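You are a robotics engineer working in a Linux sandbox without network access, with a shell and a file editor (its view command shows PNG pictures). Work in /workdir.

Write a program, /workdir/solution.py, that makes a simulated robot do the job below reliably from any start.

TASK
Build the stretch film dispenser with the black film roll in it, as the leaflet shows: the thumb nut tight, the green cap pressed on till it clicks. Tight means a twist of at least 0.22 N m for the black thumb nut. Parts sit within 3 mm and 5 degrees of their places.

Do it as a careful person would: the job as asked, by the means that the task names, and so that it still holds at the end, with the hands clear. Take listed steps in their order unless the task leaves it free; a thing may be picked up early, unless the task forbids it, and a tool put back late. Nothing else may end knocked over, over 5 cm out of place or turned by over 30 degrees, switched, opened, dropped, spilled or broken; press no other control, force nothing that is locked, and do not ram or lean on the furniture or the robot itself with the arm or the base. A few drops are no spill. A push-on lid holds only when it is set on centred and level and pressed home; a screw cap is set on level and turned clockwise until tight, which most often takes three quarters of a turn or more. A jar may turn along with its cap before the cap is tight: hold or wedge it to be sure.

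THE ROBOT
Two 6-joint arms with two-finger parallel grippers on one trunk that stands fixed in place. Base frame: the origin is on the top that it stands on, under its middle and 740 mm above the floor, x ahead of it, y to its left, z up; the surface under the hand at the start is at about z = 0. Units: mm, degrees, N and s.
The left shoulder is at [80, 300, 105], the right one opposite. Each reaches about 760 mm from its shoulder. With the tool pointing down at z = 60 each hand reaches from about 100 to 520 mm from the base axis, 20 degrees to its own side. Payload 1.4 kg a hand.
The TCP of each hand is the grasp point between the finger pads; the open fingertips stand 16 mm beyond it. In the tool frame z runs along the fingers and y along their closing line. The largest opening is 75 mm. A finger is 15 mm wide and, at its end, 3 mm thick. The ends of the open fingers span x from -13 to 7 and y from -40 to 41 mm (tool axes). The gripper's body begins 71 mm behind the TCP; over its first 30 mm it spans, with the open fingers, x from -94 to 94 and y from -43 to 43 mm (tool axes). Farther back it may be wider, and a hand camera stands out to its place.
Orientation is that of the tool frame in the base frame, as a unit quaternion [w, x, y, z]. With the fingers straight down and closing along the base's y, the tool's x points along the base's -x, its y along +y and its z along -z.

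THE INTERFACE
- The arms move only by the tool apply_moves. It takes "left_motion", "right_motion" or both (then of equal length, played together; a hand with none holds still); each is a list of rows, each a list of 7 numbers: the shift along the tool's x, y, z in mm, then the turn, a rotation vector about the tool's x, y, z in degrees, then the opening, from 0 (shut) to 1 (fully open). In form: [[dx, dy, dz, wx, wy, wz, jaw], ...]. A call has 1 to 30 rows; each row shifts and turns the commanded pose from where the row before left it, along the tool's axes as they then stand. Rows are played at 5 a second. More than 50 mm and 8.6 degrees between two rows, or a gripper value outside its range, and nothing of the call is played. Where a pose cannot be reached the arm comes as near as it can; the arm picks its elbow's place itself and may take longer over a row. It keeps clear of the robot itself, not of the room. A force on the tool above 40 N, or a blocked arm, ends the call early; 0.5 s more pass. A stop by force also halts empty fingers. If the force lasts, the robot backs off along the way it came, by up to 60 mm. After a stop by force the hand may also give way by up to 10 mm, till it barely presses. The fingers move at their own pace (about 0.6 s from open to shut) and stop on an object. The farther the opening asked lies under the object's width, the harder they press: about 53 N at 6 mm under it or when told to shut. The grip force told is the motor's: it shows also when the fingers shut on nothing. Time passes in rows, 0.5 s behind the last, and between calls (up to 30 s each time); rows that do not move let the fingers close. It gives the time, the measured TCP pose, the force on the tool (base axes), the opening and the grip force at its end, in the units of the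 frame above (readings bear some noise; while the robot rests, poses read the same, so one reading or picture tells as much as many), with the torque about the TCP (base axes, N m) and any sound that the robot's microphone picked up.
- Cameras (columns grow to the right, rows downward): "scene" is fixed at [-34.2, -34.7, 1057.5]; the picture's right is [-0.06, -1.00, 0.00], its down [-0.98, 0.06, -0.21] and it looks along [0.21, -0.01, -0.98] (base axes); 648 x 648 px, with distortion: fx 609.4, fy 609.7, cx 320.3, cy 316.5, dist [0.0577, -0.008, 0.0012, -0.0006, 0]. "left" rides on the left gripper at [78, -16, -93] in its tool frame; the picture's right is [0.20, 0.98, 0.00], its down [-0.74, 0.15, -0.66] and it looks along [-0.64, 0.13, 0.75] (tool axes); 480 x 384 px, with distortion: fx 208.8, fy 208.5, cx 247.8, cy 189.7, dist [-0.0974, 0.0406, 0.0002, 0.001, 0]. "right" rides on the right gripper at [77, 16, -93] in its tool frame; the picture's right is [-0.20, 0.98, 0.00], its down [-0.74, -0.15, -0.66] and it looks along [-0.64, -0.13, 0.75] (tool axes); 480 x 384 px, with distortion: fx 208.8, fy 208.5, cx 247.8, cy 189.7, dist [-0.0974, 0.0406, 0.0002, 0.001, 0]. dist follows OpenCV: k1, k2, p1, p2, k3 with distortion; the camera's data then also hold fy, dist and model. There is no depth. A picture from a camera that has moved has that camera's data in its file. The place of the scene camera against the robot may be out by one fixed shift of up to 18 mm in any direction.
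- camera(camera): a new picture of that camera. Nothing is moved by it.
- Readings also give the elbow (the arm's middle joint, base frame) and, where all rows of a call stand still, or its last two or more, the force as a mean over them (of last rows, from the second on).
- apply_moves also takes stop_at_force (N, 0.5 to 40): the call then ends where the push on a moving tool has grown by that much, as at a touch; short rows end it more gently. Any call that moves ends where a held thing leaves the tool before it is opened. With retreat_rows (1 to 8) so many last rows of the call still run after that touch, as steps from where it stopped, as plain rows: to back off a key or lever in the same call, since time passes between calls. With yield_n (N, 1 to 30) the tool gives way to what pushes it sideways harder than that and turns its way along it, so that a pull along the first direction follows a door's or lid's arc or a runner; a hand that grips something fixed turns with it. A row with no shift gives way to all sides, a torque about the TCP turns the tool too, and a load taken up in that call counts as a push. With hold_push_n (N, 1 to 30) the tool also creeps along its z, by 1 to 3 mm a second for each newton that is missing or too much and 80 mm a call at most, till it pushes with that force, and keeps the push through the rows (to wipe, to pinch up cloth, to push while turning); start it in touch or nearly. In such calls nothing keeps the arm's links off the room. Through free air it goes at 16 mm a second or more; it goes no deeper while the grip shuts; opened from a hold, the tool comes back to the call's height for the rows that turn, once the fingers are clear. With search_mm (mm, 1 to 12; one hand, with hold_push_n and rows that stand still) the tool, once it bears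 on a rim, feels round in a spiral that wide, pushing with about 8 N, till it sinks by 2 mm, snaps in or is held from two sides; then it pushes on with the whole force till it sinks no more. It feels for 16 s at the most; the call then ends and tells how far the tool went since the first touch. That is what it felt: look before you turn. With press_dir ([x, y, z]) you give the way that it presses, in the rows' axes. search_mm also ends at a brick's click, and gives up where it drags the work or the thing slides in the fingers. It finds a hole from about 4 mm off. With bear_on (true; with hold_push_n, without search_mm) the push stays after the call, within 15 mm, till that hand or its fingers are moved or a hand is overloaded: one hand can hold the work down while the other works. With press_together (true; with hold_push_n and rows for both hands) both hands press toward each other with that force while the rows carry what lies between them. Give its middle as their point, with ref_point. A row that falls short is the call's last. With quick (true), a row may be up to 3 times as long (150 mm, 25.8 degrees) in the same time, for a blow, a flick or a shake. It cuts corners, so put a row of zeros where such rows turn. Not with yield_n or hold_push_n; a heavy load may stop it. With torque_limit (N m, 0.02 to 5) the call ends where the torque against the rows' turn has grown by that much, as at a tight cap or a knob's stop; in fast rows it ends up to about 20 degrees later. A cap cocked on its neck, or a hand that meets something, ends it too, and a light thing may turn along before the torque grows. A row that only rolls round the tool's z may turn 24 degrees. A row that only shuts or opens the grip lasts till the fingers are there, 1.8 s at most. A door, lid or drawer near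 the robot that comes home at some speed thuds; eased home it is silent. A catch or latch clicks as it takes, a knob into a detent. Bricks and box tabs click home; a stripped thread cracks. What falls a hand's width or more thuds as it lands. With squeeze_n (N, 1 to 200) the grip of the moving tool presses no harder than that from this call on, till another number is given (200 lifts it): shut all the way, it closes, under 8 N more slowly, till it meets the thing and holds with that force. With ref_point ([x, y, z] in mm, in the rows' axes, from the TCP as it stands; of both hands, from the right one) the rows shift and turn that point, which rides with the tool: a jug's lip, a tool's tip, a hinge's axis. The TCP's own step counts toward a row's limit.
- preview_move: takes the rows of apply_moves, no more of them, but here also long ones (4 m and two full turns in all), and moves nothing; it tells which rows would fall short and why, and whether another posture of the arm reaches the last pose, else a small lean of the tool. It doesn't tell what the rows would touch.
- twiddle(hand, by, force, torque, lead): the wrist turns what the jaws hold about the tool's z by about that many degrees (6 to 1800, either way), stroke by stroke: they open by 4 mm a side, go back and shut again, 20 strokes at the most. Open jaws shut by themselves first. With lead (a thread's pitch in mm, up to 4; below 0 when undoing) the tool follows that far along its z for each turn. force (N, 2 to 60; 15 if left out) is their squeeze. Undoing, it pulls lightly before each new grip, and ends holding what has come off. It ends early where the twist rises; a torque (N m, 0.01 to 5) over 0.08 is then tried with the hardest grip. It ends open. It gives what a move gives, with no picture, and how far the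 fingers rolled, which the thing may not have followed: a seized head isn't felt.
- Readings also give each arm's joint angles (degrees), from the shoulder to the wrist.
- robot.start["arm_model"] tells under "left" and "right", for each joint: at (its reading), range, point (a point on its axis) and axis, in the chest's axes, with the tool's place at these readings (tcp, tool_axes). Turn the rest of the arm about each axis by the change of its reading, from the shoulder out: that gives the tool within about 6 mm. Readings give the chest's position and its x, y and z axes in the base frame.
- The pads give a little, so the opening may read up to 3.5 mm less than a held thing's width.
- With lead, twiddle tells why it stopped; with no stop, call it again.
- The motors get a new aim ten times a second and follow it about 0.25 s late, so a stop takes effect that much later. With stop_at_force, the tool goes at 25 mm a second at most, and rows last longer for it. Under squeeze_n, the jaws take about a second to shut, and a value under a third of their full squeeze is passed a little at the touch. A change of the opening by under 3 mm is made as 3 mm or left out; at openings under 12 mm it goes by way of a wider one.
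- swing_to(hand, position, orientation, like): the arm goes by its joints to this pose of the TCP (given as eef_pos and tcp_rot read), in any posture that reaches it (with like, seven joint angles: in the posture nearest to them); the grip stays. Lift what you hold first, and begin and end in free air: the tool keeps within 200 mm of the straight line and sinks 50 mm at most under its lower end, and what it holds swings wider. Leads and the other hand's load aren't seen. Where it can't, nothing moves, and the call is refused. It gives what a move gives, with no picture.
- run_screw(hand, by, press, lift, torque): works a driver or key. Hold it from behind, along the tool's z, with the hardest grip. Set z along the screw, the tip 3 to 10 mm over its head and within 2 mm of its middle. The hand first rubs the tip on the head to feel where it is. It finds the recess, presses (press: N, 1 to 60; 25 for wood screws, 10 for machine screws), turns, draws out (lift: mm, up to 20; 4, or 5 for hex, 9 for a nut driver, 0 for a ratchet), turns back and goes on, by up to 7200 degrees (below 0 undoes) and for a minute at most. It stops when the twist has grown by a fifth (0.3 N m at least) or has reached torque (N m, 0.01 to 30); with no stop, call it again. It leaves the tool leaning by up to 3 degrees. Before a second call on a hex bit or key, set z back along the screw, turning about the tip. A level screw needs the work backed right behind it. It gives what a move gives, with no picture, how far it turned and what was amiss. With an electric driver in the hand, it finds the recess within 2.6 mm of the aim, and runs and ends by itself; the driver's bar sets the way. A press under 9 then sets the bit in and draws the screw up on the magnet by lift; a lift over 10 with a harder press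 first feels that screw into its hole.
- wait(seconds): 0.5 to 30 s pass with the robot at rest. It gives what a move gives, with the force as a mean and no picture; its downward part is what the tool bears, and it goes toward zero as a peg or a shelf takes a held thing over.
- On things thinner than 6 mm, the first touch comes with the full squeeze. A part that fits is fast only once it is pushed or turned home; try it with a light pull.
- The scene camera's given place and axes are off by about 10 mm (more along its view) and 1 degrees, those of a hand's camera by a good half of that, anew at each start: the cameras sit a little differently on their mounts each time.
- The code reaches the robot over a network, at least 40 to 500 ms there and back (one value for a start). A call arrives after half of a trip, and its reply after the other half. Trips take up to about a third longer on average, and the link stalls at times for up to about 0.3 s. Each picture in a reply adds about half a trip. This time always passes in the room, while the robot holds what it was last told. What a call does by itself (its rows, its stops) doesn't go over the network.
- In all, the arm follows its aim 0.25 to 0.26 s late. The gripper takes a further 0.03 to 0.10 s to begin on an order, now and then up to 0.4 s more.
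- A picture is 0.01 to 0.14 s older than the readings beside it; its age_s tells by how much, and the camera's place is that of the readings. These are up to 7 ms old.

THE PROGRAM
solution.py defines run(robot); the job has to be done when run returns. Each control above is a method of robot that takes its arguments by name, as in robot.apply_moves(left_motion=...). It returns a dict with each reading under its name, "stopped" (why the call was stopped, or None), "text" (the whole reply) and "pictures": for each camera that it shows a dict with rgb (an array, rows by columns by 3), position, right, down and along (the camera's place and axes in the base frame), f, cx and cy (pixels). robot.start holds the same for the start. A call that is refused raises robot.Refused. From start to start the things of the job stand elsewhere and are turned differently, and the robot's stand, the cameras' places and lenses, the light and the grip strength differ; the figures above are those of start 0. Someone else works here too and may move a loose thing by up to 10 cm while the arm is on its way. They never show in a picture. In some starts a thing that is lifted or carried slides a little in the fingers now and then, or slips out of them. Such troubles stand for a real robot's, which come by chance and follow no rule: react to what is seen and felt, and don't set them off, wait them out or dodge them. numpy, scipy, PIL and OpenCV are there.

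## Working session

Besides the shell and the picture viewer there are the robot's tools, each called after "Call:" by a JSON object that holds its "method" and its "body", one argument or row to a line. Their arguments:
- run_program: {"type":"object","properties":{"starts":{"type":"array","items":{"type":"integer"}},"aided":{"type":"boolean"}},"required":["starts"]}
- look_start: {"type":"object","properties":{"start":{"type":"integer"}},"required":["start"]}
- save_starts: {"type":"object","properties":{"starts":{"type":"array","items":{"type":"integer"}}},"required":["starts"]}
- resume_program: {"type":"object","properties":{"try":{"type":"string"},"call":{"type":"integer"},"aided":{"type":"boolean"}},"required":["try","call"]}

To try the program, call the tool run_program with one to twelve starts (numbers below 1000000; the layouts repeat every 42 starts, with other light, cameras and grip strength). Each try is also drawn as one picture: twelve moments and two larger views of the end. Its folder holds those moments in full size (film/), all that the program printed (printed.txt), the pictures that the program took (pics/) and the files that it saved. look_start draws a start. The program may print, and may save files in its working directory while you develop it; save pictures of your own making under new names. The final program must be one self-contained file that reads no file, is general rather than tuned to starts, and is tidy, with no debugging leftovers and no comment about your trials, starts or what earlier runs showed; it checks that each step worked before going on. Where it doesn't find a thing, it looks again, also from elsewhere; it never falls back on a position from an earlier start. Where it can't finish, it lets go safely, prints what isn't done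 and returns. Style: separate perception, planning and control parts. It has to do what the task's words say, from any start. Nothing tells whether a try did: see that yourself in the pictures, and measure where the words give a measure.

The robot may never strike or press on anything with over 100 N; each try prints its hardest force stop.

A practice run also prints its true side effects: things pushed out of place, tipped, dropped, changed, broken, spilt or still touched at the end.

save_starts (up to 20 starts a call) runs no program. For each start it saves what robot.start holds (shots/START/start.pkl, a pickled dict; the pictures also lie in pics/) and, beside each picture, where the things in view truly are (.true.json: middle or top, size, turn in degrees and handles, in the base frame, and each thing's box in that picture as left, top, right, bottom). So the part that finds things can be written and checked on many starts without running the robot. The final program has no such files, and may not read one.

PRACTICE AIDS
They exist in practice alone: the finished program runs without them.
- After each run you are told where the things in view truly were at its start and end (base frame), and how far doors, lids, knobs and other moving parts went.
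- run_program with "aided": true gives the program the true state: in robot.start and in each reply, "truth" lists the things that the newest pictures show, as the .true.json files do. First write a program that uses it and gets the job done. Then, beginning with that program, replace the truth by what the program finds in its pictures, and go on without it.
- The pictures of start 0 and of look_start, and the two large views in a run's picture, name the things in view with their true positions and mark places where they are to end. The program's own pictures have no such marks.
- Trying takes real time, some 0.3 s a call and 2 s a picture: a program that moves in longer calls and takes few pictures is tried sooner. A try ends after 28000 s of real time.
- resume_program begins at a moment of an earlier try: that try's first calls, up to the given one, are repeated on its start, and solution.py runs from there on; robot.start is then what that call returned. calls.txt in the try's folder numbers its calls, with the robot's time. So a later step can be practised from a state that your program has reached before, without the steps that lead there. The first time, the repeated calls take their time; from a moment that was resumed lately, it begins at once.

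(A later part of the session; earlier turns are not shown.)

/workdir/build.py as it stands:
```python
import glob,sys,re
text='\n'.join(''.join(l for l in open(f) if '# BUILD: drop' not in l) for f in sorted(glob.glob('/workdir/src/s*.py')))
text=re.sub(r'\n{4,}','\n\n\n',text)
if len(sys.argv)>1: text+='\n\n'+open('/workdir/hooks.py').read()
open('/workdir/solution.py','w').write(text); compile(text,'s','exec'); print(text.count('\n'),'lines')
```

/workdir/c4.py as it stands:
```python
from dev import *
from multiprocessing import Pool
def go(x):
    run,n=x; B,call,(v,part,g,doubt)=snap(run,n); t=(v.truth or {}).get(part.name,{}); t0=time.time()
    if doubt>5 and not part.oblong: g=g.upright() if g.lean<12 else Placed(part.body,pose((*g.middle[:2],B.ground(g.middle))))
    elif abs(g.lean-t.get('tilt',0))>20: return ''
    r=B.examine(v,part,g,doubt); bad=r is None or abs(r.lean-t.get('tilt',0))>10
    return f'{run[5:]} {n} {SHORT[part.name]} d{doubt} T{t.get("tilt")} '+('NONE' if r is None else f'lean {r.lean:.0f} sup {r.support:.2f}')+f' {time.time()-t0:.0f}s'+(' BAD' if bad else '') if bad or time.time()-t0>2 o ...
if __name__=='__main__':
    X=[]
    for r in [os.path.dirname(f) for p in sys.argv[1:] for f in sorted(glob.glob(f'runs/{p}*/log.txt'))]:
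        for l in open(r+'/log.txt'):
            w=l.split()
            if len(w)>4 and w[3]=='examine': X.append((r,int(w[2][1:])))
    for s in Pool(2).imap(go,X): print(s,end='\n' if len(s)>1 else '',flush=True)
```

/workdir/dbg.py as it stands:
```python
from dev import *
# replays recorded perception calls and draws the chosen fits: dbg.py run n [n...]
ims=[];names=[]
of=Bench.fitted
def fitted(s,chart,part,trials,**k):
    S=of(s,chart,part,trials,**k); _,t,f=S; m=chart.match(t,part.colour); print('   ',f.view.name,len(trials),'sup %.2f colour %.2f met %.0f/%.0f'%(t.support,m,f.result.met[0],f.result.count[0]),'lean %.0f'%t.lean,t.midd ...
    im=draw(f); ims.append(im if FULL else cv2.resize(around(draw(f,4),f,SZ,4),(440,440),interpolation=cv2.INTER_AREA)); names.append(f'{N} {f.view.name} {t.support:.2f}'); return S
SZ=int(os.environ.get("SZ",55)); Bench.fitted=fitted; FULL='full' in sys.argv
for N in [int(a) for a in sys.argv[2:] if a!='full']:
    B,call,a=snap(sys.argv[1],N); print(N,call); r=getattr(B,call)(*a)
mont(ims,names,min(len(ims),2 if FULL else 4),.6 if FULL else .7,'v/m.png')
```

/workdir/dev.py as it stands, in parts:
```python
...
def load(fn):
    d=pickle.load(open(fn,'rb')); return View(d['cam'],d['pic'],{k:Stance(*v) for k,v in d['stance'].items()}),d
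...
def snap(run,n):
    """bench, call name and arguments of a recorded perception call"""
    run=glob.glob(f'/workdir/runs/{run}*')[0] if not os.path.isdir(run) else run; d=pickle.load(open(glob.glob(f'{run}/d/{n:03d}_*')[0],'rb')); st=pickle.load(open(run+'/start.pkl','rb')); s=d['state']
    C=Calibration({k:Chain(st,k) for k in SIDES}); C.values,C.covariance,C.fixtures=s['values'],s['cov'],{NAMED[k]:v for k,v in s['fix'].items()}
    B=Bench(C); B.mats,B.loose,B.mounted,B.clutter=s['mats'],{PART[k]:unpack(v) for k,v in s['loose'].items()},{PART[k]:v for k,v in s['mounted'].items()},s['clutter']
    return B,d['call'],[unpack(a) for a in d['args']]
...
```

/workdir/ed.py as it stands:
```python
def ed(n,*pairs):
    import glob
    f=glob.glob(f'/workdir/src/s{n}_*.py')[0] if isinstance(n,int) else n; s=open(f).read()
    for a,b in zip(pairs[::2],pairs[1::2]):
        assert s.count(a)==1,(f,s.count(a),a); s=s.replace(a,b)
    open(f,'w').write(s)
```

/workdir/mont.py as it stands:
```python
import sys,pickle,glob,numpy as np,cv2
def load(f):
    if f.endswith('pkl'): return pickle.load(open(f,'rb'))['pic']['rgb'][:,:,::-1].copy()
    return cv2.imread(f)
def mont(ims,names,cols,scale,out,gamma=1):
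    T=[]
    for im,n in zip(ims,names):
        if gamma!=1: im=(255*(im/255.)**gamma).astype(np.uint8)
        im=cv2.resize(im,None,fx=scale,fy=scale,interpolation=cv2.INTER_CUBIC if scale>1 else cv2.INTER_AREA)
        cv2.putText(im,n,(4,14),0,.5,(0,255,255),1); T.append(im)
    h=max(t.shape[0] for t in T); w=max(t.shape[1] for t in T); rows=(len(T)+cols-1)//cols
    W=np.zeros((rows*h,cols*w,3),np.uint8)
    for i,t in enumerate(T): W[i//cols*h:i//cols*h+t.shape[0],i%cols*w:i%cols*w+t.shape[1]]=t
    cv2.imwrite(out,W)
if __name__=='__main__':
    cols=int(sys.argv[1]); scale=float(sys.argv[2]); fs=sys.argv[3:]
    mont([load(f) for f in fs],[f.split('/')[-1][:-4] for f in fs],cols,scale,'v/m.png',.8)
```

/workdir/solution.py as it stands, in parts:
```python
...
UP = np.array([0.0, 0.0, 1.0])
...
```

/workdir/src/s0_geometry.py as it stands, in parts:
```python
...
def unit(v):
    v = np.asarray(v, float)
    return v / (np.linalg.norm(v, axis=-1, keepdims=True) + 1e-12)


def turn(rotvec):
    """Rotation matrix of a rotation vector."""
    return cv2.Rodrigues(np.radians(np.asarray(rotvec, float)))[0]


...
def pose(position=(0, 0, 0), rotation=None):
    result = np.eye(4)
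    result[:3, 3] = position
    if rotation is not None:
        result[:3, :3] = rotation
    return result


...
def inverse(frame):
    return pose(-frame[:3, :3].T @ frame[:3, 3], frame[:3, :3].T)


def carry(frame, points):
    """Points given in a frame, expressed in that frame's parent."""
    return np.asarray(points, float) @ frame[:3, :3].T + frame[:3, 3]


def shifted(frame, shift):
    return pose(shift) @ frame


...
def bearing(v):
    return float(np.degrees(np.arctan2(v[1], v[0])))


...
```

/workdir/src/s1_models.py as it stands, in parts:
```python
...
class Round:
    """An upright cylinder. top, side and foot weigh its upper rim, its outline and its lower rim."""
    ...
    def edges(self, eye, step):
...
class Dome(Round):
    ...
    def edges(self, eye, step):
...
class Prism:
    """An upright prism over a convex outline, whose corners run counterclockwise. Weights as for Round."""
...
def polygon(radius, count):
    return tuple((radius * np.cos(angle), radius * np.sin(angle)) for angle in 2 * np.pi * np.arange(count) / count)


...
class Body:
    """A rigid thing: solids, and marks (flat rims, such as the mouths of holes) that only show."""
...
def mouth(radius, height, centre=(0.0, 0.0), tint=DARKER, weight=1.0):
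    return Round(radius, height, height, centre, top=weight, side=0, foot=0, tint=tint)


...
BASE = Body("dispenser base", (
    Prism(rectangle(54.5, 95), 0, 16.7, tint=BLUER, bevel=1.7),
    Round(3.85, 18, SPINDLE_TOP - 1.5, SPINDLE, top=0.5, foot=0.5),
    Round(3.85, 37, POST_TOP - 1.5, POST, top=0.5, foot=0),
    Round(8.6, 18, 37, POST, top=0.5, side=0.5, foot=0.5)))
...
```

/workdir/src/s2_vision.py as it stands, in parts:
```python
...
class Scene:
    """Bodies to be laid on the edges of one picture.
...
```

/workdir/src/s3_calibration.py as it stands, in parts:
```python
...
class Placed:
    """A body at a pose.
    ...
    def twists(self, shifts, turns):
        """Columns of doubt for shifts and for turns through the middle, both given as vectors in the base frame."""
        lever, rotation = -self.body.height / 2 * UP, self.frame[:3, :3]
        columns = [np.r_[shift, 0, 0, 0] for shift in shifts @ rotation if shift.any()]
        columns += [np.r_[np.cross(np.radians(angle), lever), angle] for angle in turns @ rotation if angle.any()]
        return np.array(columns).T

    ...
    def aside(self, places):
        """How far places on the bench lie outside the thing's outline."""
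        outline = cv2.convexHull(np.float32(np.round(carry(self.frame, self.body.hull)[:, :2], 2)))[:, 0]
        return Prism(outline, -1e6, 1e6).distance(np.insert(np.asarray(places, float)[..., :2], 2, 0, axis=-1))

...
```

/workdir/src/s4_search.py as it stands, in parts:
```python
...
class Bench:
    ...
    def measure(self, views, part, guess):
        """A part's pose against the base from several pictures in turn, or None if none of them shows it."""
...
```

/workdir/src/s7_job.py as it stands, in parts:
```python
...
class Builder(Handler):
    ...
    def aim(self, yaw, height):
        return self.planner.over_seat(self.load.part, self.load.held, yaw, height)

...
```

View /workdir/v/m.png

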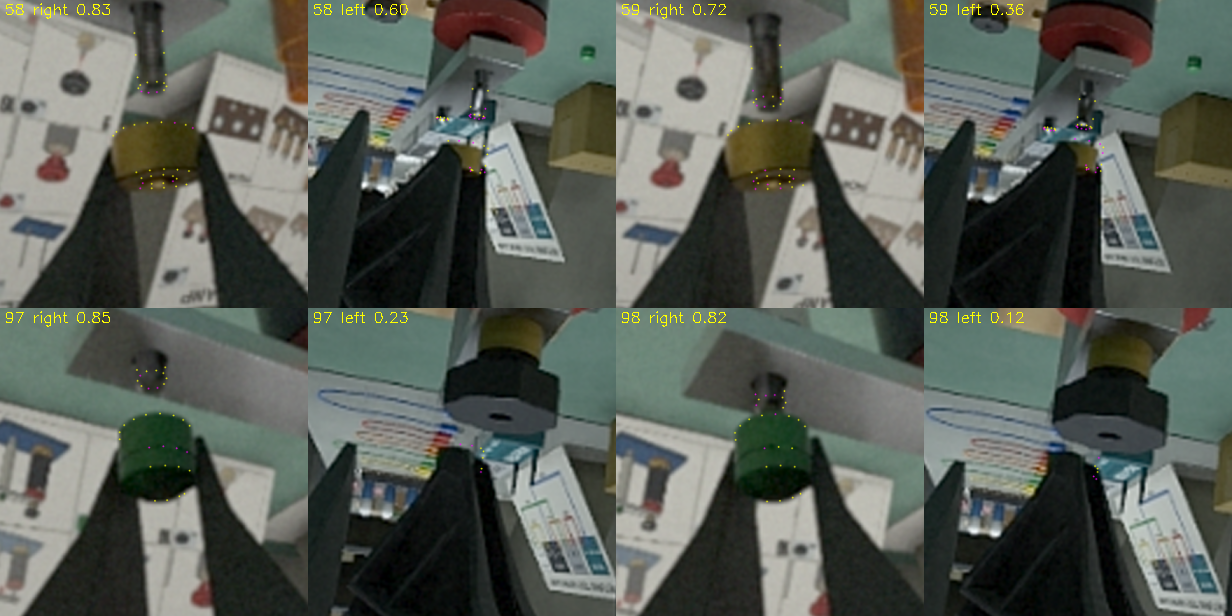

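```bash
cd /workdir && export OMP_NUM_THREADS=1 OPENBLAS_NUM_THREADS=1 && cat > c7.py <<'E'
from dev import *
from multiprocessing import Pool
def err(B,r,part,T,side,tool):
    t,b=T[part.name],T[BASE.name]; R=turn((b['yaw']+90)*UP); e=carry(inverse(B.base),r.middle)-R.T@(np.array(t['centre'])-(*b['centre'][:2],0)); f=unit(-tool[:3,0]*(1,1,0)); return e@f,e@np.cross(UP,f),e[2]
def go(x):
    run,k,ns=x; out=f'{run[5:]} {k:7s}'
    for mode in ('prior','own','both'):
        held=None; E=[]
        for n in ns[:3]:
            B,call,(views,part,g)=snap(run,n); T=views[-1].truth; side=views[0].name
            if len(views)<2 or T[part.name]['tilt']>8 or views[0].stance[side].gap>part.width+5: break
            tool=B.calibration.tool(side,views[0].stance); first=held is None
            if first: held=inverse(tool)@g.frame
            g=Placed(part.body,tool@held)
            if mode!='prior':
                g.doubt=g.twists(np.array([1.5*tool[:3,1],(3 if first else 1.5)*UP]),np.diag([1.5,1.5,1.5*part.angular])); g=B.measure(views[:1 if mode=='own' else 2],part,g) or g
            tool=B.calibration.tool(side,views[0].stance); held=inverse(tool)@g.frame if mode!='prior' else held; E.append(err(B,g,part,T,side,tool))
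        if E: out+=f' | {mode} '+' '.join('%4.1f'%e[0] for e in E)+' lat %4.1f'%E[-1][1]
    return out
if __name__=='__main__':
    X={}
    for r in [os.path.dirname(f) for p in sys.argv[2:] for f in sorted(glob.glob(f'runs/{p}*/log.txt'))]:
        for l in open(r+'/log.txt'):
            w=l.split()
            if len(w)>4 and w[3]=='measure' and (sys.argv[1]=='all' or w[4] in sys.argv[1]): X.setdefault((r,w[4]),[]).append(int(w[2][1:]))
    for s in Pool(2).imap(go,[(*k,v) for k,v in sorted(X.items(),key=lambda kv:kv[0][1])]):
        if '|' in s: print(s)
E
python3 c7.py cap,collar,nut,cork,roller 036 038 039 04
```

```text
038_start1 cap     | prior  2.9  2.8  2.2 lat  1.0 | own  2.9  2.8  2.2 lat -0.4 | both  2.9  2.8  2.2 lat -0.4
040_start6 cap     | prior  4.1  4.9  4.8 lat  0.4 | own  4.1  4.6  4.2 lat -1.3 | both  4.1  4.6  4.2 lat -1.3
036_start0 collar  | prior  2.4  2.1  1.8 lat  2.4 | own  2.4  2.0  1.9 lat -0.1 | both  2.4  2.0  1.9 lat -0.1
036_start2 collar  | prior  3.6  4.3  3.9 lat  0.4 | own  3.7  4.2  4.0 lat  0.4 | both  0.4  1.1  0.9 lat  0.3
038_start1 collar  | prior  9.2  8.0  6.9 lat  0.3 | own  9.2  8.7  7.8 lat  1.5 | both  9.2  8.7  7.8 lat  1.5
039_start3 collar  | prior  8.9  9.0  8.7 lat -1.5 | own  8.9  9.0  8.8 lat -1.0 | both  8.9  9.0  8.8 lat -1.0
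039_start4 collar  | prior  1.4  1.0  1.4 lat  0.2 | own  1.4  0.8  1.1 lat -0.4 | both  1.4  0.8  1.0 lat -0.3
040_start5 collar  | prior  2.4  2.1  1.9 lat  0.5 | own  2.4  2.4  2.3 lat -0.1 | both  2.4  1.4  0.6 lat  0.1
040_start6 collar  | prior  0.0  0.5  0.4 lat  0.8 | own  0.0  0.4  0.4 lat -0.5 | both  0.0  1.5  1.4 lat -0.8
036_start0 cork    | prior  1.6  2.3  1.6 lat  2.6 | own  1.6  2.9  2.7 lat  0.5 | both -0.0  0.8  0.9 lat  0.7
036_start2 cork    | prior  1.5  1.7  1.4 lat  1.1 | own  1.5  1.7  1.7 lat  0.9 | both  0.2  0.1 -0.1 lat  0.6
038_start1 cork    | prior  1.3  1.2  0.7 lat  0.4 | own  1.4  2.4  2.5 lat  0.4 | both -0.5 -0.9 -0.3 lat  0.3
039_start3 cork    | prior  3.1  0.0  0.1 lat -0.0 | own  3.1  2.1  2.4 lat  0.5 | both  2.7 -0.8 -1.3 lat -0.1
039_start4 cork    | prior  3.1  1.9  1.1 lat  0.5 | own  3.1  3.6  3.2 lat  0.7 | both  0.1 -0.3 -0.6 lat  0.2
040_start5 cork    | prior  1.3  1.4  0.7 lat -0.6 | own  1.3  1.8  1.4 lat  0.1 | both  0.3  0.3  0.5 lat  0.2
040_start6 cork    | prior  2.1  1.4  1.3 lat -0.5 | own  2.1  1.8  2.1 lat  0.9 | both  0.5  0.1  0.7 lat  0.6
036_start0 nut     | prior -1.1 -1.7 -1.6 lat -1.6 | own -1.1 -0.8 -0.3 lat -0.2 | both -0.4 -0.8 -0.1 lat -0.2
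036_start2 nut     | prior  0.6  0.6  1.0 lat -0.6 | own  0.6  0.6  1.1 lat -0.1 | both -0.8 -1.1 -0.5 lat  0.1
038_start1 nut     | prior -0.9 -0.1 -1.0 lat  1.8 | own -0.9  0.1 -0.3 lat  0.8 | both -0.8 -0.3 -0.8 lat  0.6
039_start3 nut     | prior  0.3 -0.0  0.4 lat  0.4 | own  0.3  0.2  0.6 lat -0.1 | both -0.8 -0.8 -0.4 lat -0.0
039_start4 nut     | prior  1.8  1.3  0.8 lat  0.3 | own  1.8  1.9  1.8 lat  0.6 | both -0.4 -0.6 -0.6 lat  0.1
040_start5 nut     | prior -0.9 -1.5 -0.9 lat -0.9 | own -0.2 -0.7  0.1 lat  0.0 | both -1.0 -1.4 -1.2 lat  0.1
040_start6 nut     | prior  1.5  1.1  2.0 lat  1.8 | own  1.5  1.1  2.0 lat  0.6 | both -0.4 -0.5  0.2 lat  0.9
036_start0 roll    | prior  1.8  2.4  1.4 lat  1.0 | own  1.8  1.7  0.8 lat  0.0 | both -0.9 -0.6 -0.9 lat -0.1
036_start2 roll    | prior  1.5  1.6  1.3 lat  0.7 | own  1.5  1.3  0.8 lat -0.1 | both -0.3 -0.5 -0.8 lat  0.2
038_start1 roll    | prior  3.0  1.9  0.7 lat -1.0 | own  3.0  1.4  0.1 lat -0.4 | both -1.0 -1.6 -1.3 lat -0.4
039_start3 roll    | prior  0.8  0.5 -0.4 lat -1.3 | own  0.8  0.6 -0.3 lat  0.0 | both -0.9 -0.5 -0.9 lat  0.0
039_start4 roll    | prior  1.4 -0.3  1.1 lat  1.6 | own  1.4 -0.5  0.9 lat  0.7 | both -0.4 -1.6 -0.1 lat  0.4
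040_start5 roll    | prior -0.5 -0.3 -1.1 lat  0.7 | own -0.5  0.6  0.0 lat  0.4 | both -1.2 -0.6 -1.2 lat  0.2
040_start6 roll    | prior  1.0  0.7  0.0 lat  0.1 | own  1.0  0.9  0.1 lat  0.5 | both  0.4 -0.0 -0.5 lat  0.4
036_start0 roller  | prior  2.9  2.5  2.2 lat -0.3 | own  2.9  2.6  2.2 lat -1.2 | both  0.2  0.3  0.2 lat -1.0
036_start2 roller  | prior  1.0  0.7  0.2 lat -0.2 | own  1.0  1.2  0.9 lat -0.3 | both  0.1  0.3 -0.1 lat -0.2
038_start1 roller  | prior  0.7  0.6  1.6 lat -0.0 | own  0.7  0.7  1.6 lat -0.6 | both  0.3 -0.1  0.3 lat -0.4
039_start3 roller  | prior  2.9  2.5  1.7 lat -1.7 | own  2.9  2.8  2.0 lat -1.2 | both -0.6 -0.7 -1.0 lat -0.6
039_start4 roller  | prior -0.1 -1.2 -1.4 lat  1.4 | own -0.1  0.2  0.2 lat  0.1 | both  0.1  0.0  0.3 lat  0.1
040_start5 roller  | prior  2.0  0.4  0.1 lat  0.7 | own  2.0  1.7  1.7 lat -0.8 | both  1.3 -0.2 -0.4 lat -0.6
040_start6 roller  | prior  1.8  2.3  1.8 lat  0.8 | own  1.8  2.6  2.2 lat -0.1 | both  0.5  0.5  0.2 lat  0.3
```

```bash
cd /workdir && export OMP_NUM_THREADS=1 OPENBLAS_NUM_THREADS=1 && ./lg 038_start1 | grep -A12 "plan_fetch collar" | tail -16; ./lg 039_start3 | grep -A9 "plan_fetch collar" | tail -12;  SZ=60 python3 dbg.py 038_start1 57 58 59 62 | tail -12
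```

```text
 417 641 #57 examine collar moved [7.5 -8.6 1.7] lean 0 sup 0.72 rel [-100. -274.4] truth [-111. -260.] z0.0 tilt0 0.2s
 418 641 veto right hand would fall short: row 4, 5, 6, 7, 8, 9, 10, 11, 12, 13, 14, 15, 16, 17, 18 (row 4: the arm would meet the other arm; short by 17.0 mm and 1
 419 641 veto right hand would fall short: row 2, 3, 4, 5, 6, 7, 8, 9, 10, 11 (row 2: the arm would meet the other arm; short by 17.0 mm and 5.0 degrees; no clear p
 420 641 plan_fetch collar left cost 0.6 tilt 30 head -75 gap 40 1s
 423 646 #58 examine collar moved [-0.3 2.3 1.6] lean 0 sup 0.70 rel [-100.3 -272.2] truth [-111. -260.] z0.0 tilt0 0.2s
 430 654 #59 examine collar moved [-1.4 3.2 2.7] lean 0 sup 0.71 rel [-101.8 -268.8] truth [-111. -260.] z0.0 tilt0 0.3s
 438 665 reach_for at [1.7 -0.9 10.8] 2s
 443 674 take gap 19.2 2s
 450 685 #60 follow_base right True [1.1 3.1 0.2] 0.1s
 450 685 bring_over Mounting(cost=0.0, yaw=50, release=171) ['left', 'right'] 0s
 452 685 #61 measure collar moved [-3.5 3. -1.6] in base [-5.8 46.4 215.3] axis [-2.1 -0.4] sup 0.88 truth [-9. 48.] z216.0 tilt1 0.5s
 453 688 lower to 210.0 in base [0.3 44.7 208.7] axis [-0.2 0.] 0s
 455 688 #62 measure collar moved [0.3 0.2 0.] in base [0.2 45.4 208.7] axis [0.2 0.2] sup 0.83 truth [-2. 47.] z209.0 tilt2 0.8s
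 461 695 #63 measure collar moved [0.1 -0.2 1.] in base [0.3 43.4 203.3] axis [0.2 0.4] sup 0.79 truth [-2. 44.] z203.0 tilt2 0.7s
 465 701 align (0, 0) off [-0.2 0.1 -0.6] 2s
 468 706 thread foot 180.8 2s
 392 482 plan_fetch collar right cost 0.4 tilt 37 head -30 gap 40 0s
 396 490 #56 examine collar moved [1.8 -1.8 -0.3] lean 0 sup 0.80 rel [-45.8 -349.8] truth [-53. -343.] z0.0 tilt0 0.3s
 397 490 plan_fetch collar right cost 0.4 tilt 37 head -30 gap 40 1s
 399 492 #57 examine collar moved [0.5 -0.3 -0.4] lean 0 sup 0.95 rel [-45.3 -350.1] truth [-53. -343.] z0.0 tilt0 0.3s
 402 495 #58 examine collar moved [2.2 -0.5 0.3] lean 0 sup 0.86 rel [-43. -350.6] truth [-53. -343.] z0.0 tilt0 0.2s
 407 500 reach_for at [0. -0. 10.3] 2s
 411 508 take gap 19.2 2s
 416 515 #59 follow_base left True [0.2 -1.2 0.1] 0.2s
 416 515 bring_over Mounting(cost=0.0, yaw=150, release=171) ['right', 'left'] 0s
 418 515 #60 measure collar moved [-3.9 -7.3 -1.3] in base [-3.5 37.3 219.8] axis [-1.4 -0.7] sup 0.67 truth [-4. 37.] z219.0 tilt2 0.8s
 419 518 lower to 210.0 in base [-2.1 42.6 206.3] axis [0.2 0.1] 0s
 421 518 #61 measure collar moved [-0.6 1.7 0.] in base [-3. 44.4 206.4] axis [1.2 0.7] sup 0.80 truth [-4. 43.] z206.0 tilt2 0.5s
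57 examine
    left 1 sup 0.80 colour 0.92 met 28/35 lean 0 [ 215.31 -253.48    7.81] [] []
58 examine
    left 1 sup 0.85 colour 0.91 met 30/35 lean 0 [ 214.99 -251.55    8.56] [] []
59 examine
    left 1 sup 0.85 colour 0.92 met 37/43 lean 0 [ 213.82 -249.21   11.29] [] []
62 measure
    left 1 sup 0.89 colour 0.80 met 24/26 lean 1 [316.03  70.19 214.14] [35.] [38.]
    right 1 sup 0.12 colour 0.57 met 2/9 lean 2 [318.03  68.87 213.15] [54.5] [61.]
```

View /workdir/v/m.png

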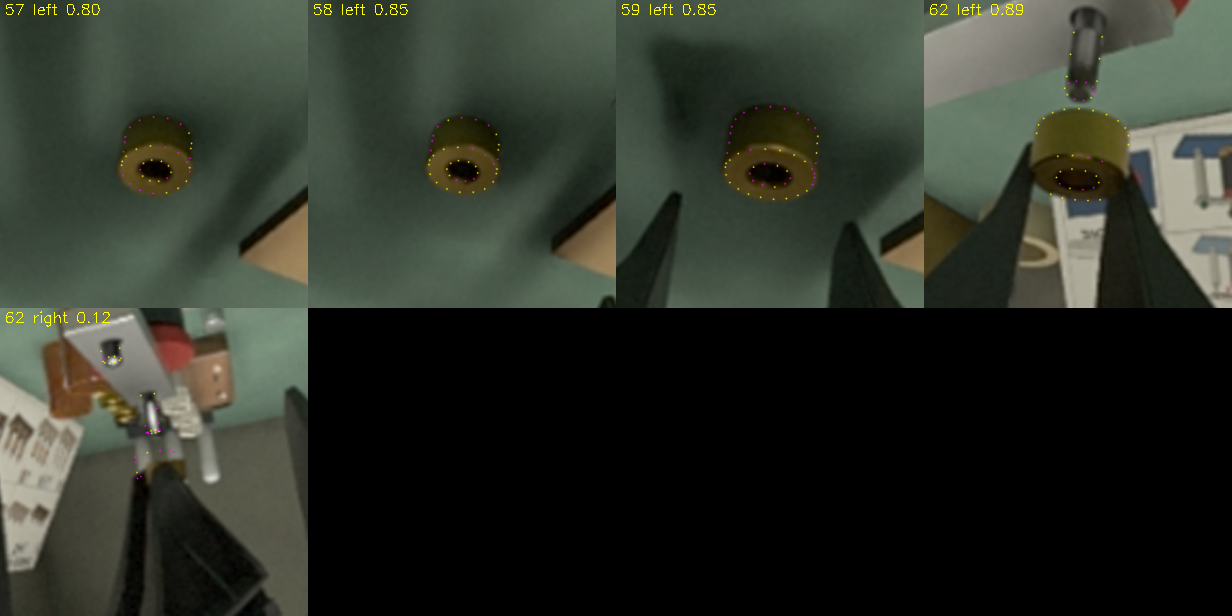

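```bash
cd /workdir && export OMP_NUM_THREADS=1 OPENBLAS_NUM_THREADS=1 && cat > c8.py <<'E'
from c7 import *
def go(x):
    run,k,ns=x; out=f'{run[5:]} {k:7s}'
    for sw in (0.02,0.35,1.0):
        Scene.SWELLING=sw; E=[]
        for n in ns[:3]:
            B,call,(views,part,g)=snap(run,n); T=views[-1].truth; side=views[0].name
            if len(views)<2 or T[part.name]['tilt']>8 or views[0].stance[side].gap>part.width+5: break
            tool=B.calibration.tool(side,views[0].stance); ray=unit(g.middle-views[0].told[:3,3])
            g.doubt=g.twists(np.array([1.5*tool[:3,1],1.5*UP,15*ray]),np.diag([1.5,1.5,1.5*part.angular])); g=B.measure(views[:1],part,g)
            if g: E.append(err(B,g,part,T,side,tool))
        if E: out+=f' | {sw} '+' '.join('%4.1f'%e[0] for e in E)
    return out
if __name__=='__main__':
    X={}
    for r in [os.path.dirname(f) for p in sys.argv[2:] for f in sorted(glob.glob(f'runs/{p}*/log.txt'))]:
        for l in open(r+'/log.txt'):
            w=l.split()
            if len(w)>4 and w[3]=='measure' and (sys.argv[1]=='all' or w[4] in sys.argv[1].split(',')): X.setdefault((r,w[4]),[]).append(int(w[2][1:]))
    for s in Pool(2).imap(go,[(*k,v) for k,v in sorted(X.items(),key=lambda kv:kv[0][1])]):
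        if '|' in s: print(s)
E
python3 c8.py cap,collar,nut,cork 036 038 039 04
```

```text
038_start1 cap     | 0.02  0.1 -0.7 -0.6 | 0.35  1.2 -0.7 -0.6 | 1.0  2.1 -1.6 -1.7
040_start6 cap     | 0.02  0.2  1.1  0.3 | 0.35  1.1  0.8  0.1 | 1.0  2.0  0.3 -0.9
036_start0 collar  | 0.02  3.9  0.9 -25.1 | 0.35  3.2  0.7 -25.1 | 1.0  3.1  0.5 -26.2
036_start2 collar  | 0.02  3.4  3.2  1.8 | 0.35  3.0  3.3  1.6 | 1.0  2.8  2.9  1.7
038_start1 collar  | 0.02  1.4  2.3  1.6 | 0.35  3.4  3.8  3.0 | 1.0  4.7  4.9  4.0
039_start3 collar  | 0.02  3.5  3.3  3.2 | 0.35  3.2  2.8  2.9 | 1.0  2.8  2.6  4.1
039_start4 collar  | 0.02  3.5  3.9  4.5 | 0.35  4.6  4.0  4.4 | 1.0  5.3  4.0  4.2
040_start5 collar  | 0.02  4.0  4.3  4.2 | 0.35  5.2  4.7  4.0 | 1.0  6.3  5.2  3.8
040_start6 collar  | 0.02  2.5  5.0 -2.2 | 0.35  2.3  5.0 -2.0 | 1.0  2.3 -6.6 -5.6
036_start0 cork    | 0.02  5.2  3.3  2.2 | 0.35  5.9  3.3  2.7 | 1.0  6.2  3.4  3.0
036_start2 cork    | 0.02  1.8  0.9  1.4 | 0.35  1.4  1.4  1.6 | 1.0  1.5  2.0  1.9
038_start1 cork    | 0.02  0.5  0.7  0.9 | 0.35  1.4  1.1  2.0 | 1.0  4.1  4.7  4.4
039_start3 cork    | 0.02  1.3  0.6  1.6 | 0.35  2.0  1.0  2.5 | 1.0  2.9  2.3  3.4
039_start4 cork    | 0.02  1.9  1.7  2.0 | 0.35  2.2  2.3  2.5 | 1.0  2.9  3.1  3.2
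040_start5 cork    | 0.02  1.6  2.3  1.6 | 0.35  1.7  2.4  1.2 | 1.0  1.7  2.7  0.9
040_start6 cork    | 0.02  0.1  0.7  0.7 | 0.35  1.6  1.1  1.2 | 1.0  2.5  2.2  2.5
036_start0 nut     | 0.02  3.1  3.3  3.7 | 0.35  3.6  3.5  3.9 | 1.0  4.2  3.7  4.0
036_start2 nut     | 0.02  1.6  1.7  2.0 | 0.35  1.6  1.6  2.7 | 1.0  1.7  1.5  3.2
038_start1 nut     | 0.02  3.4  4.8  3.9 | 0.35  3.9  5.4  4.7 | 1.0  4.2  6.3  5.4
039_start3 nut     | 0.02  3.9  4.2  3.6 | 0.35  4.5  4.8  4.1 | 1.0  5.3  5.7  5.2
039_start4 nut     | 0.02  0.5  0.9  0.8 | 0.35  1.6  1.6  1.0 | 1.0  1.9  3.1  1.3
040_start5 nut     | 0.02  3.2  2.9  3.6 | 0.35  2.9  2.4  2.9 | 1.0  2.7  1.8  2.7
040_start6 nut     | 0.02  2.2  2.3  2.8 | 0.35  2.3  2.4  4.0 | 1.0  2.5  2.3  4.9
```

```bash
cd /workdir && export OMP_NUM_THREADS=1 OPENBLAS_NUM_THREADS=1 && cat > e1.py <<'E'
from ed import ed
ed(1,'''COLLAR = Body("brass collar", (Round(11, 0, 12, foot=0.5),), (mouth(5, 12),))''','''COLLAR = Body("brass collar", (Round(10.7, 0, 11.7, foot=0.5),), (mouth(4.9, 11.7),))''',
'''(Prism(polygon(20, 8), 7, 20, side=1, foot=1), Round(10, 0, 7, top=0, foot=0.5)),
           (mouth(4, 20), mouth(4, 0)))''','''(Prism(polygon(19.6, 8), 7, 19.7, side=1, foot=1), Round(9.8, 0, 7, top=0, foot=0.5)),
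           (mouth(4, 19.7), mouth(4, 0)))''')
E
python3 e1.py; cat > c9.py <<'E'
from c7 import *
def go(x):
    run,k,ns=x; out={}
    for sw,d0 in ((0.02,5),(0.35,5),(0.02,2.5)):
      for nv in (1,2):
        Scene.SWELLING=sw; E=[]; held=None
        for n in ns[:4]:
            B,call,(views,part,g)=snap(run,n); T=views[-1].truth; side=views[0].name
            if len(views)<2 or T[part.name]['tilt']>8 or views[0].stance[side].gap>part.width+5 or T[part.name]['foot_top_z'][0]<part.entries[0]+1: break
            tool=B.calibration.tool(side,views[0].stance); first=held is None
            if first: held=inverse(tool)@g.frame
            g=Placed(part.body,tool@held); ray=unit(g.middle-views[0].told[:3,3]); s=3 if first else 1.5
            g.doubt=g.twists(np.array([1.5*tool[:3,1],s*UP,(d0 if first else 1.5)*ray]),np.diag([s,s,s*part.angular])); g=B.measure(views[:nv],part,g) or g
            tool=B.calibration.tool(side,views[0].stance); held=inverse(tool)@g.frame; E.append(err(B,g,part,T,side,tool))
        if E: out[sw,d0,nv]=E[-1]
    return run,k,out
if __name__=='__main__':
    X={}
    for r in [os.path.dirname(f) for p in sys.argv[2:] for f in sorted(glob.glob(f'runs/{p}*/log.txt'))]:
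        for l in open(r+'/log.txt'):
            w=l.split()
            if len(w)>4 and w[3]=='measure' and (sys.argv[1]=='all' or w[4] in sys.argv[1].split(',')): X.setdefault((r,w[4]),[]).append(int(w[2][1:]))
    R=[s for s in Pool(2).imap(go,[(*k,v) for k,v in X.items()]) if s[2]]
    print(list(R[0][2]))
    for k in KEY:
        L=[r[2] for r in R if r[1]==k]
        if L: print(f'{k:7s}',' | '.join('%4.1f±%.1f m%.1f lat%.1f'%(np.mean(e[:,0]),np.std(e[:,0]),np.abs(e[:,0]).max(),np.sqrt(np.mean(e[:,1]**2))) for e in (np.array([l[key] for l in L]) for key in L[0])))
E
python3 c9.py all 036 038 039 04
```

```text
[(0.02, 5, 1), (0.02, 5, 2), (0.35, 5, 1), (0.35, 5, 2), (0.02, 2.5, 1), (0.02, 2.5, 2)]
cork     1.6±0.7 m2.9 lat0.5 |  0.1±0.7 m1.1 lat0.5 |  2.0±0.6 m3.2 lat0.6 |  0.1±0.6 m1.0 lat0.4 |  1.6±0.6 m2.8 lat0.5 |  0.1±0.7 m1.1 lat0.5
yellow  -0.1±0.6 m1.0 lat0.5 | -0.2±0.5 m0.8 lat0.5 |  0.2±0.5 m1.1 lat0.5 | -0.2±0.5 m1.0 lat0.5 | -0.1±0.6 m1.0 lat0.5 | -0.2±0.5 m0.8 lat0.4
roll     0.2±0.6 m1.2 lat0.4 | -0.8±0.4 m1.3 lat0.3 | -0.2±0.5 m0.9 lat0.4 | -0.8±0.4 m1.3 lat0.4 |  0.2±0.6 m1.2 lat0.4 | -0.8±0.4 m1.3 lat0.3
red     -1.5±0.6 m2.5 lat0.2 | -0.5±0.8 m2.0 lat0.1 | -1.4±0.7 m2.5 lat0.2 | -0.4±0.7 m1.9 lat0.2 | -1.5±0.6 m2.5 lat0.2 | -0.5±0.8 m2.0 lat0.1
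roller   0.4±0.5 m1.2 lat0.6 | -0.2±0.4 m1.1 lat0.5 | -0.5±0.5 m1.6 lat0.6 | -0.1±0.4 m1.0 lat0.5 |  0.5±0.5 m1.3 lat0.6 | -0.2±0.4 m1.1 lat0.5
bar     -2.0±0.4 m2.6 lat0.8 | -0.2±1.0 m1.9 lat0.6 | -1.7±0.2 m2.2 lat0.7 |  0.5±1.4 m3.5 lat0.5 | -2.0±0.4 m2.6 lat0.8 | -0.2±1.0 m1.9 lat0.6
collar  -0.1±1.0 m1.6 lat0.4 |  0.1±1.2 m2.5 lat0.5 |  0.2±1.1 m1.6 lat0.5 |  0.3±0.8 m1.5 lat0.5 |  0.6±0.8 m1.8 lat0.5 |  0.3±0.8 m1.7 lat0.5
nut      0.9±0.8 m2.1 lat0.4 | -0.4±0.4 m1.0 lat0.4 |  0.9±1.0 m2.2 lat0.4 | -0.2±0.4 m0.9 lat0.4 |  1.0±0.7 m2.0 lat0.4 | -0.4±0.4 m1.1 lat0.4
cap     -0.8±1.8 m2.6 lat0.6 | -0.8±1.8 m2.6 lat0.6 |  1.1±0.6 m1.7 lat0.7 |  1.1±0.6 m1.7 lat0.7 |  0.6±0.5 m1.1 lat0.6 |  0.6±0.5 m1.1 lat0.6
```

```bash
cd /workdir && export OMP_NUM_THREADS=1 OPENBLAS_NUM_THREADS=1 && cat > e1.py <<'E'
from ed import ed
ed(2,'''    EDGE_NOISE, SWELLING = 0.55, 0.35
''','''    EDGE_NOISE = 0.55
''',
'''        """Moves the values till the samples lie on the nearest edges. Each outline may also swell or shrink a little."""
        size, bodies = len(values), np.eye(len(self.bodies))
        prior = information = block_diag(self.prior, bodies / self.SWELLING ** 2)
        merit, met, count = 0.0, np.zeros(len(bodies)), np.zeros(len(bodies))
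''','''        """Moves the values till the samples lie on the nearest edges."""
        information, merit, met, count = self.prior, 0.0, np.zeros(len(self.bodies)), np.zeros(len(self.bodies))
''',
'''np.c_[(slopes * normals[:, :, None]).sum(1), bodies[owner]]''','''(slopes * normals[:, :, None]).sum(1)''',
'''np.zeros(len(prior)), np.r_[self.prior @ (self.mean - values), np.zeros(len(bodies))]''','''np.zeros(len(values)), self.prior @ (self.mean - values)''',
'''information = prior + jac''','''information = self.prior + jac''',
'''values + step[:size]''','''values + step''','''np.linalg.inv(information)[:size, :size]''','''np.linalg.inv(information)''')
ed(4,'''4 if part.oblong else 0.5)''','''4 if part.oblong else 1.5)''','''loose = (doubt, doubt, 1.5), (4, 4, 8)''','''loose = (doubt, doubt, 2), (4, 4, 8)''')
ed(5,'''        slant, options = 0.75 if part.width < 45 and not part.oblong else 0.35, []
''','''        options = []
''','''(along @ facing - slant)''','''(along @ facing - 0.35)''')
ed(7,'''    PROBES = (0, 0), (0, 0), (1.8, 0), (-1.8, 0), (0, 1.8), (0, -1.8)
''','''    PROBES = (0, 0), (0, 0), (2, 0), (-2, 0), (0, 1.8), (0, -1.8), (4, 0), (-4, 0)
''','''((1.5, 1.5, slide), (6, 6, 10))''','''((slide, slide, slide), (6, 6, 10))''',
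'''        """Holds the part exactly over its seat, or beside it by a probe's shift, and gives the tool's pose."""
        side = self.load.side
''','''        """Holds the part over its seat, but for a probe's shift ahead of the hand and aside. Gives the tool's pose."""
        side = self.load.side
        shift = turn((bearing(self.rig.tool(side)[:, 1]) - 90) * UP) @ (*probe, 0)
''','''shifted(self.aim(yaw, height), (*probe, 0))''','''shifted(self.aim(yaw, height), shift)''')
E
python3 e1.py; python3 c4.py 039_start4 040_start5; python3 build.py dev
```

```text
........................039_start4 90 cap d10 T0 lean 0 sup 0.82 5s
039_start4 91 cap d10 T0 lean 1 sup 0.92 7s
039_start4 94 cap d10 T0 lean 1 sup 0.67 5s
.039_start4 97 cap d10 T87 lean 88 sup 0.72 5s
039_start4 98 cap d10 T87 lean 89 sup 0.86 6s
039_start4 99 cap d3 T87 lean 96 sup 0.59 0s
..040_start5 4 cork d3 T0 lean 0 sup 0.94 5s
....................040_start5 64 nut d10 T0 lean 0 sup 0.82 2s
040_start5 65 nut d10 T0 lean 0 sup 0.82 2s
.040_start5 93 cap d10 T0 lean 0 sup 0.65 8s
.040_start5 96 cap d10 T87 lean 88 sup 0.91 5s
040_start5 97 cap d10 T87 lean 89 sup 0.85 5s
040_start5 109 cap d10 T180 lean 179 sup 0.77 8s
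040_start5 110 cap d10 T180 lean 178 sup 0.72 8s
040_start5 111 cap d10 T180 lean 179 sup 0.78 1s
040_start5 113 cap d10 T143 lean 148 sup 0.71 8s
040_start5 114 cap d10 T143 lean 2 sup 0.53 7s BAD
2281 lines
```

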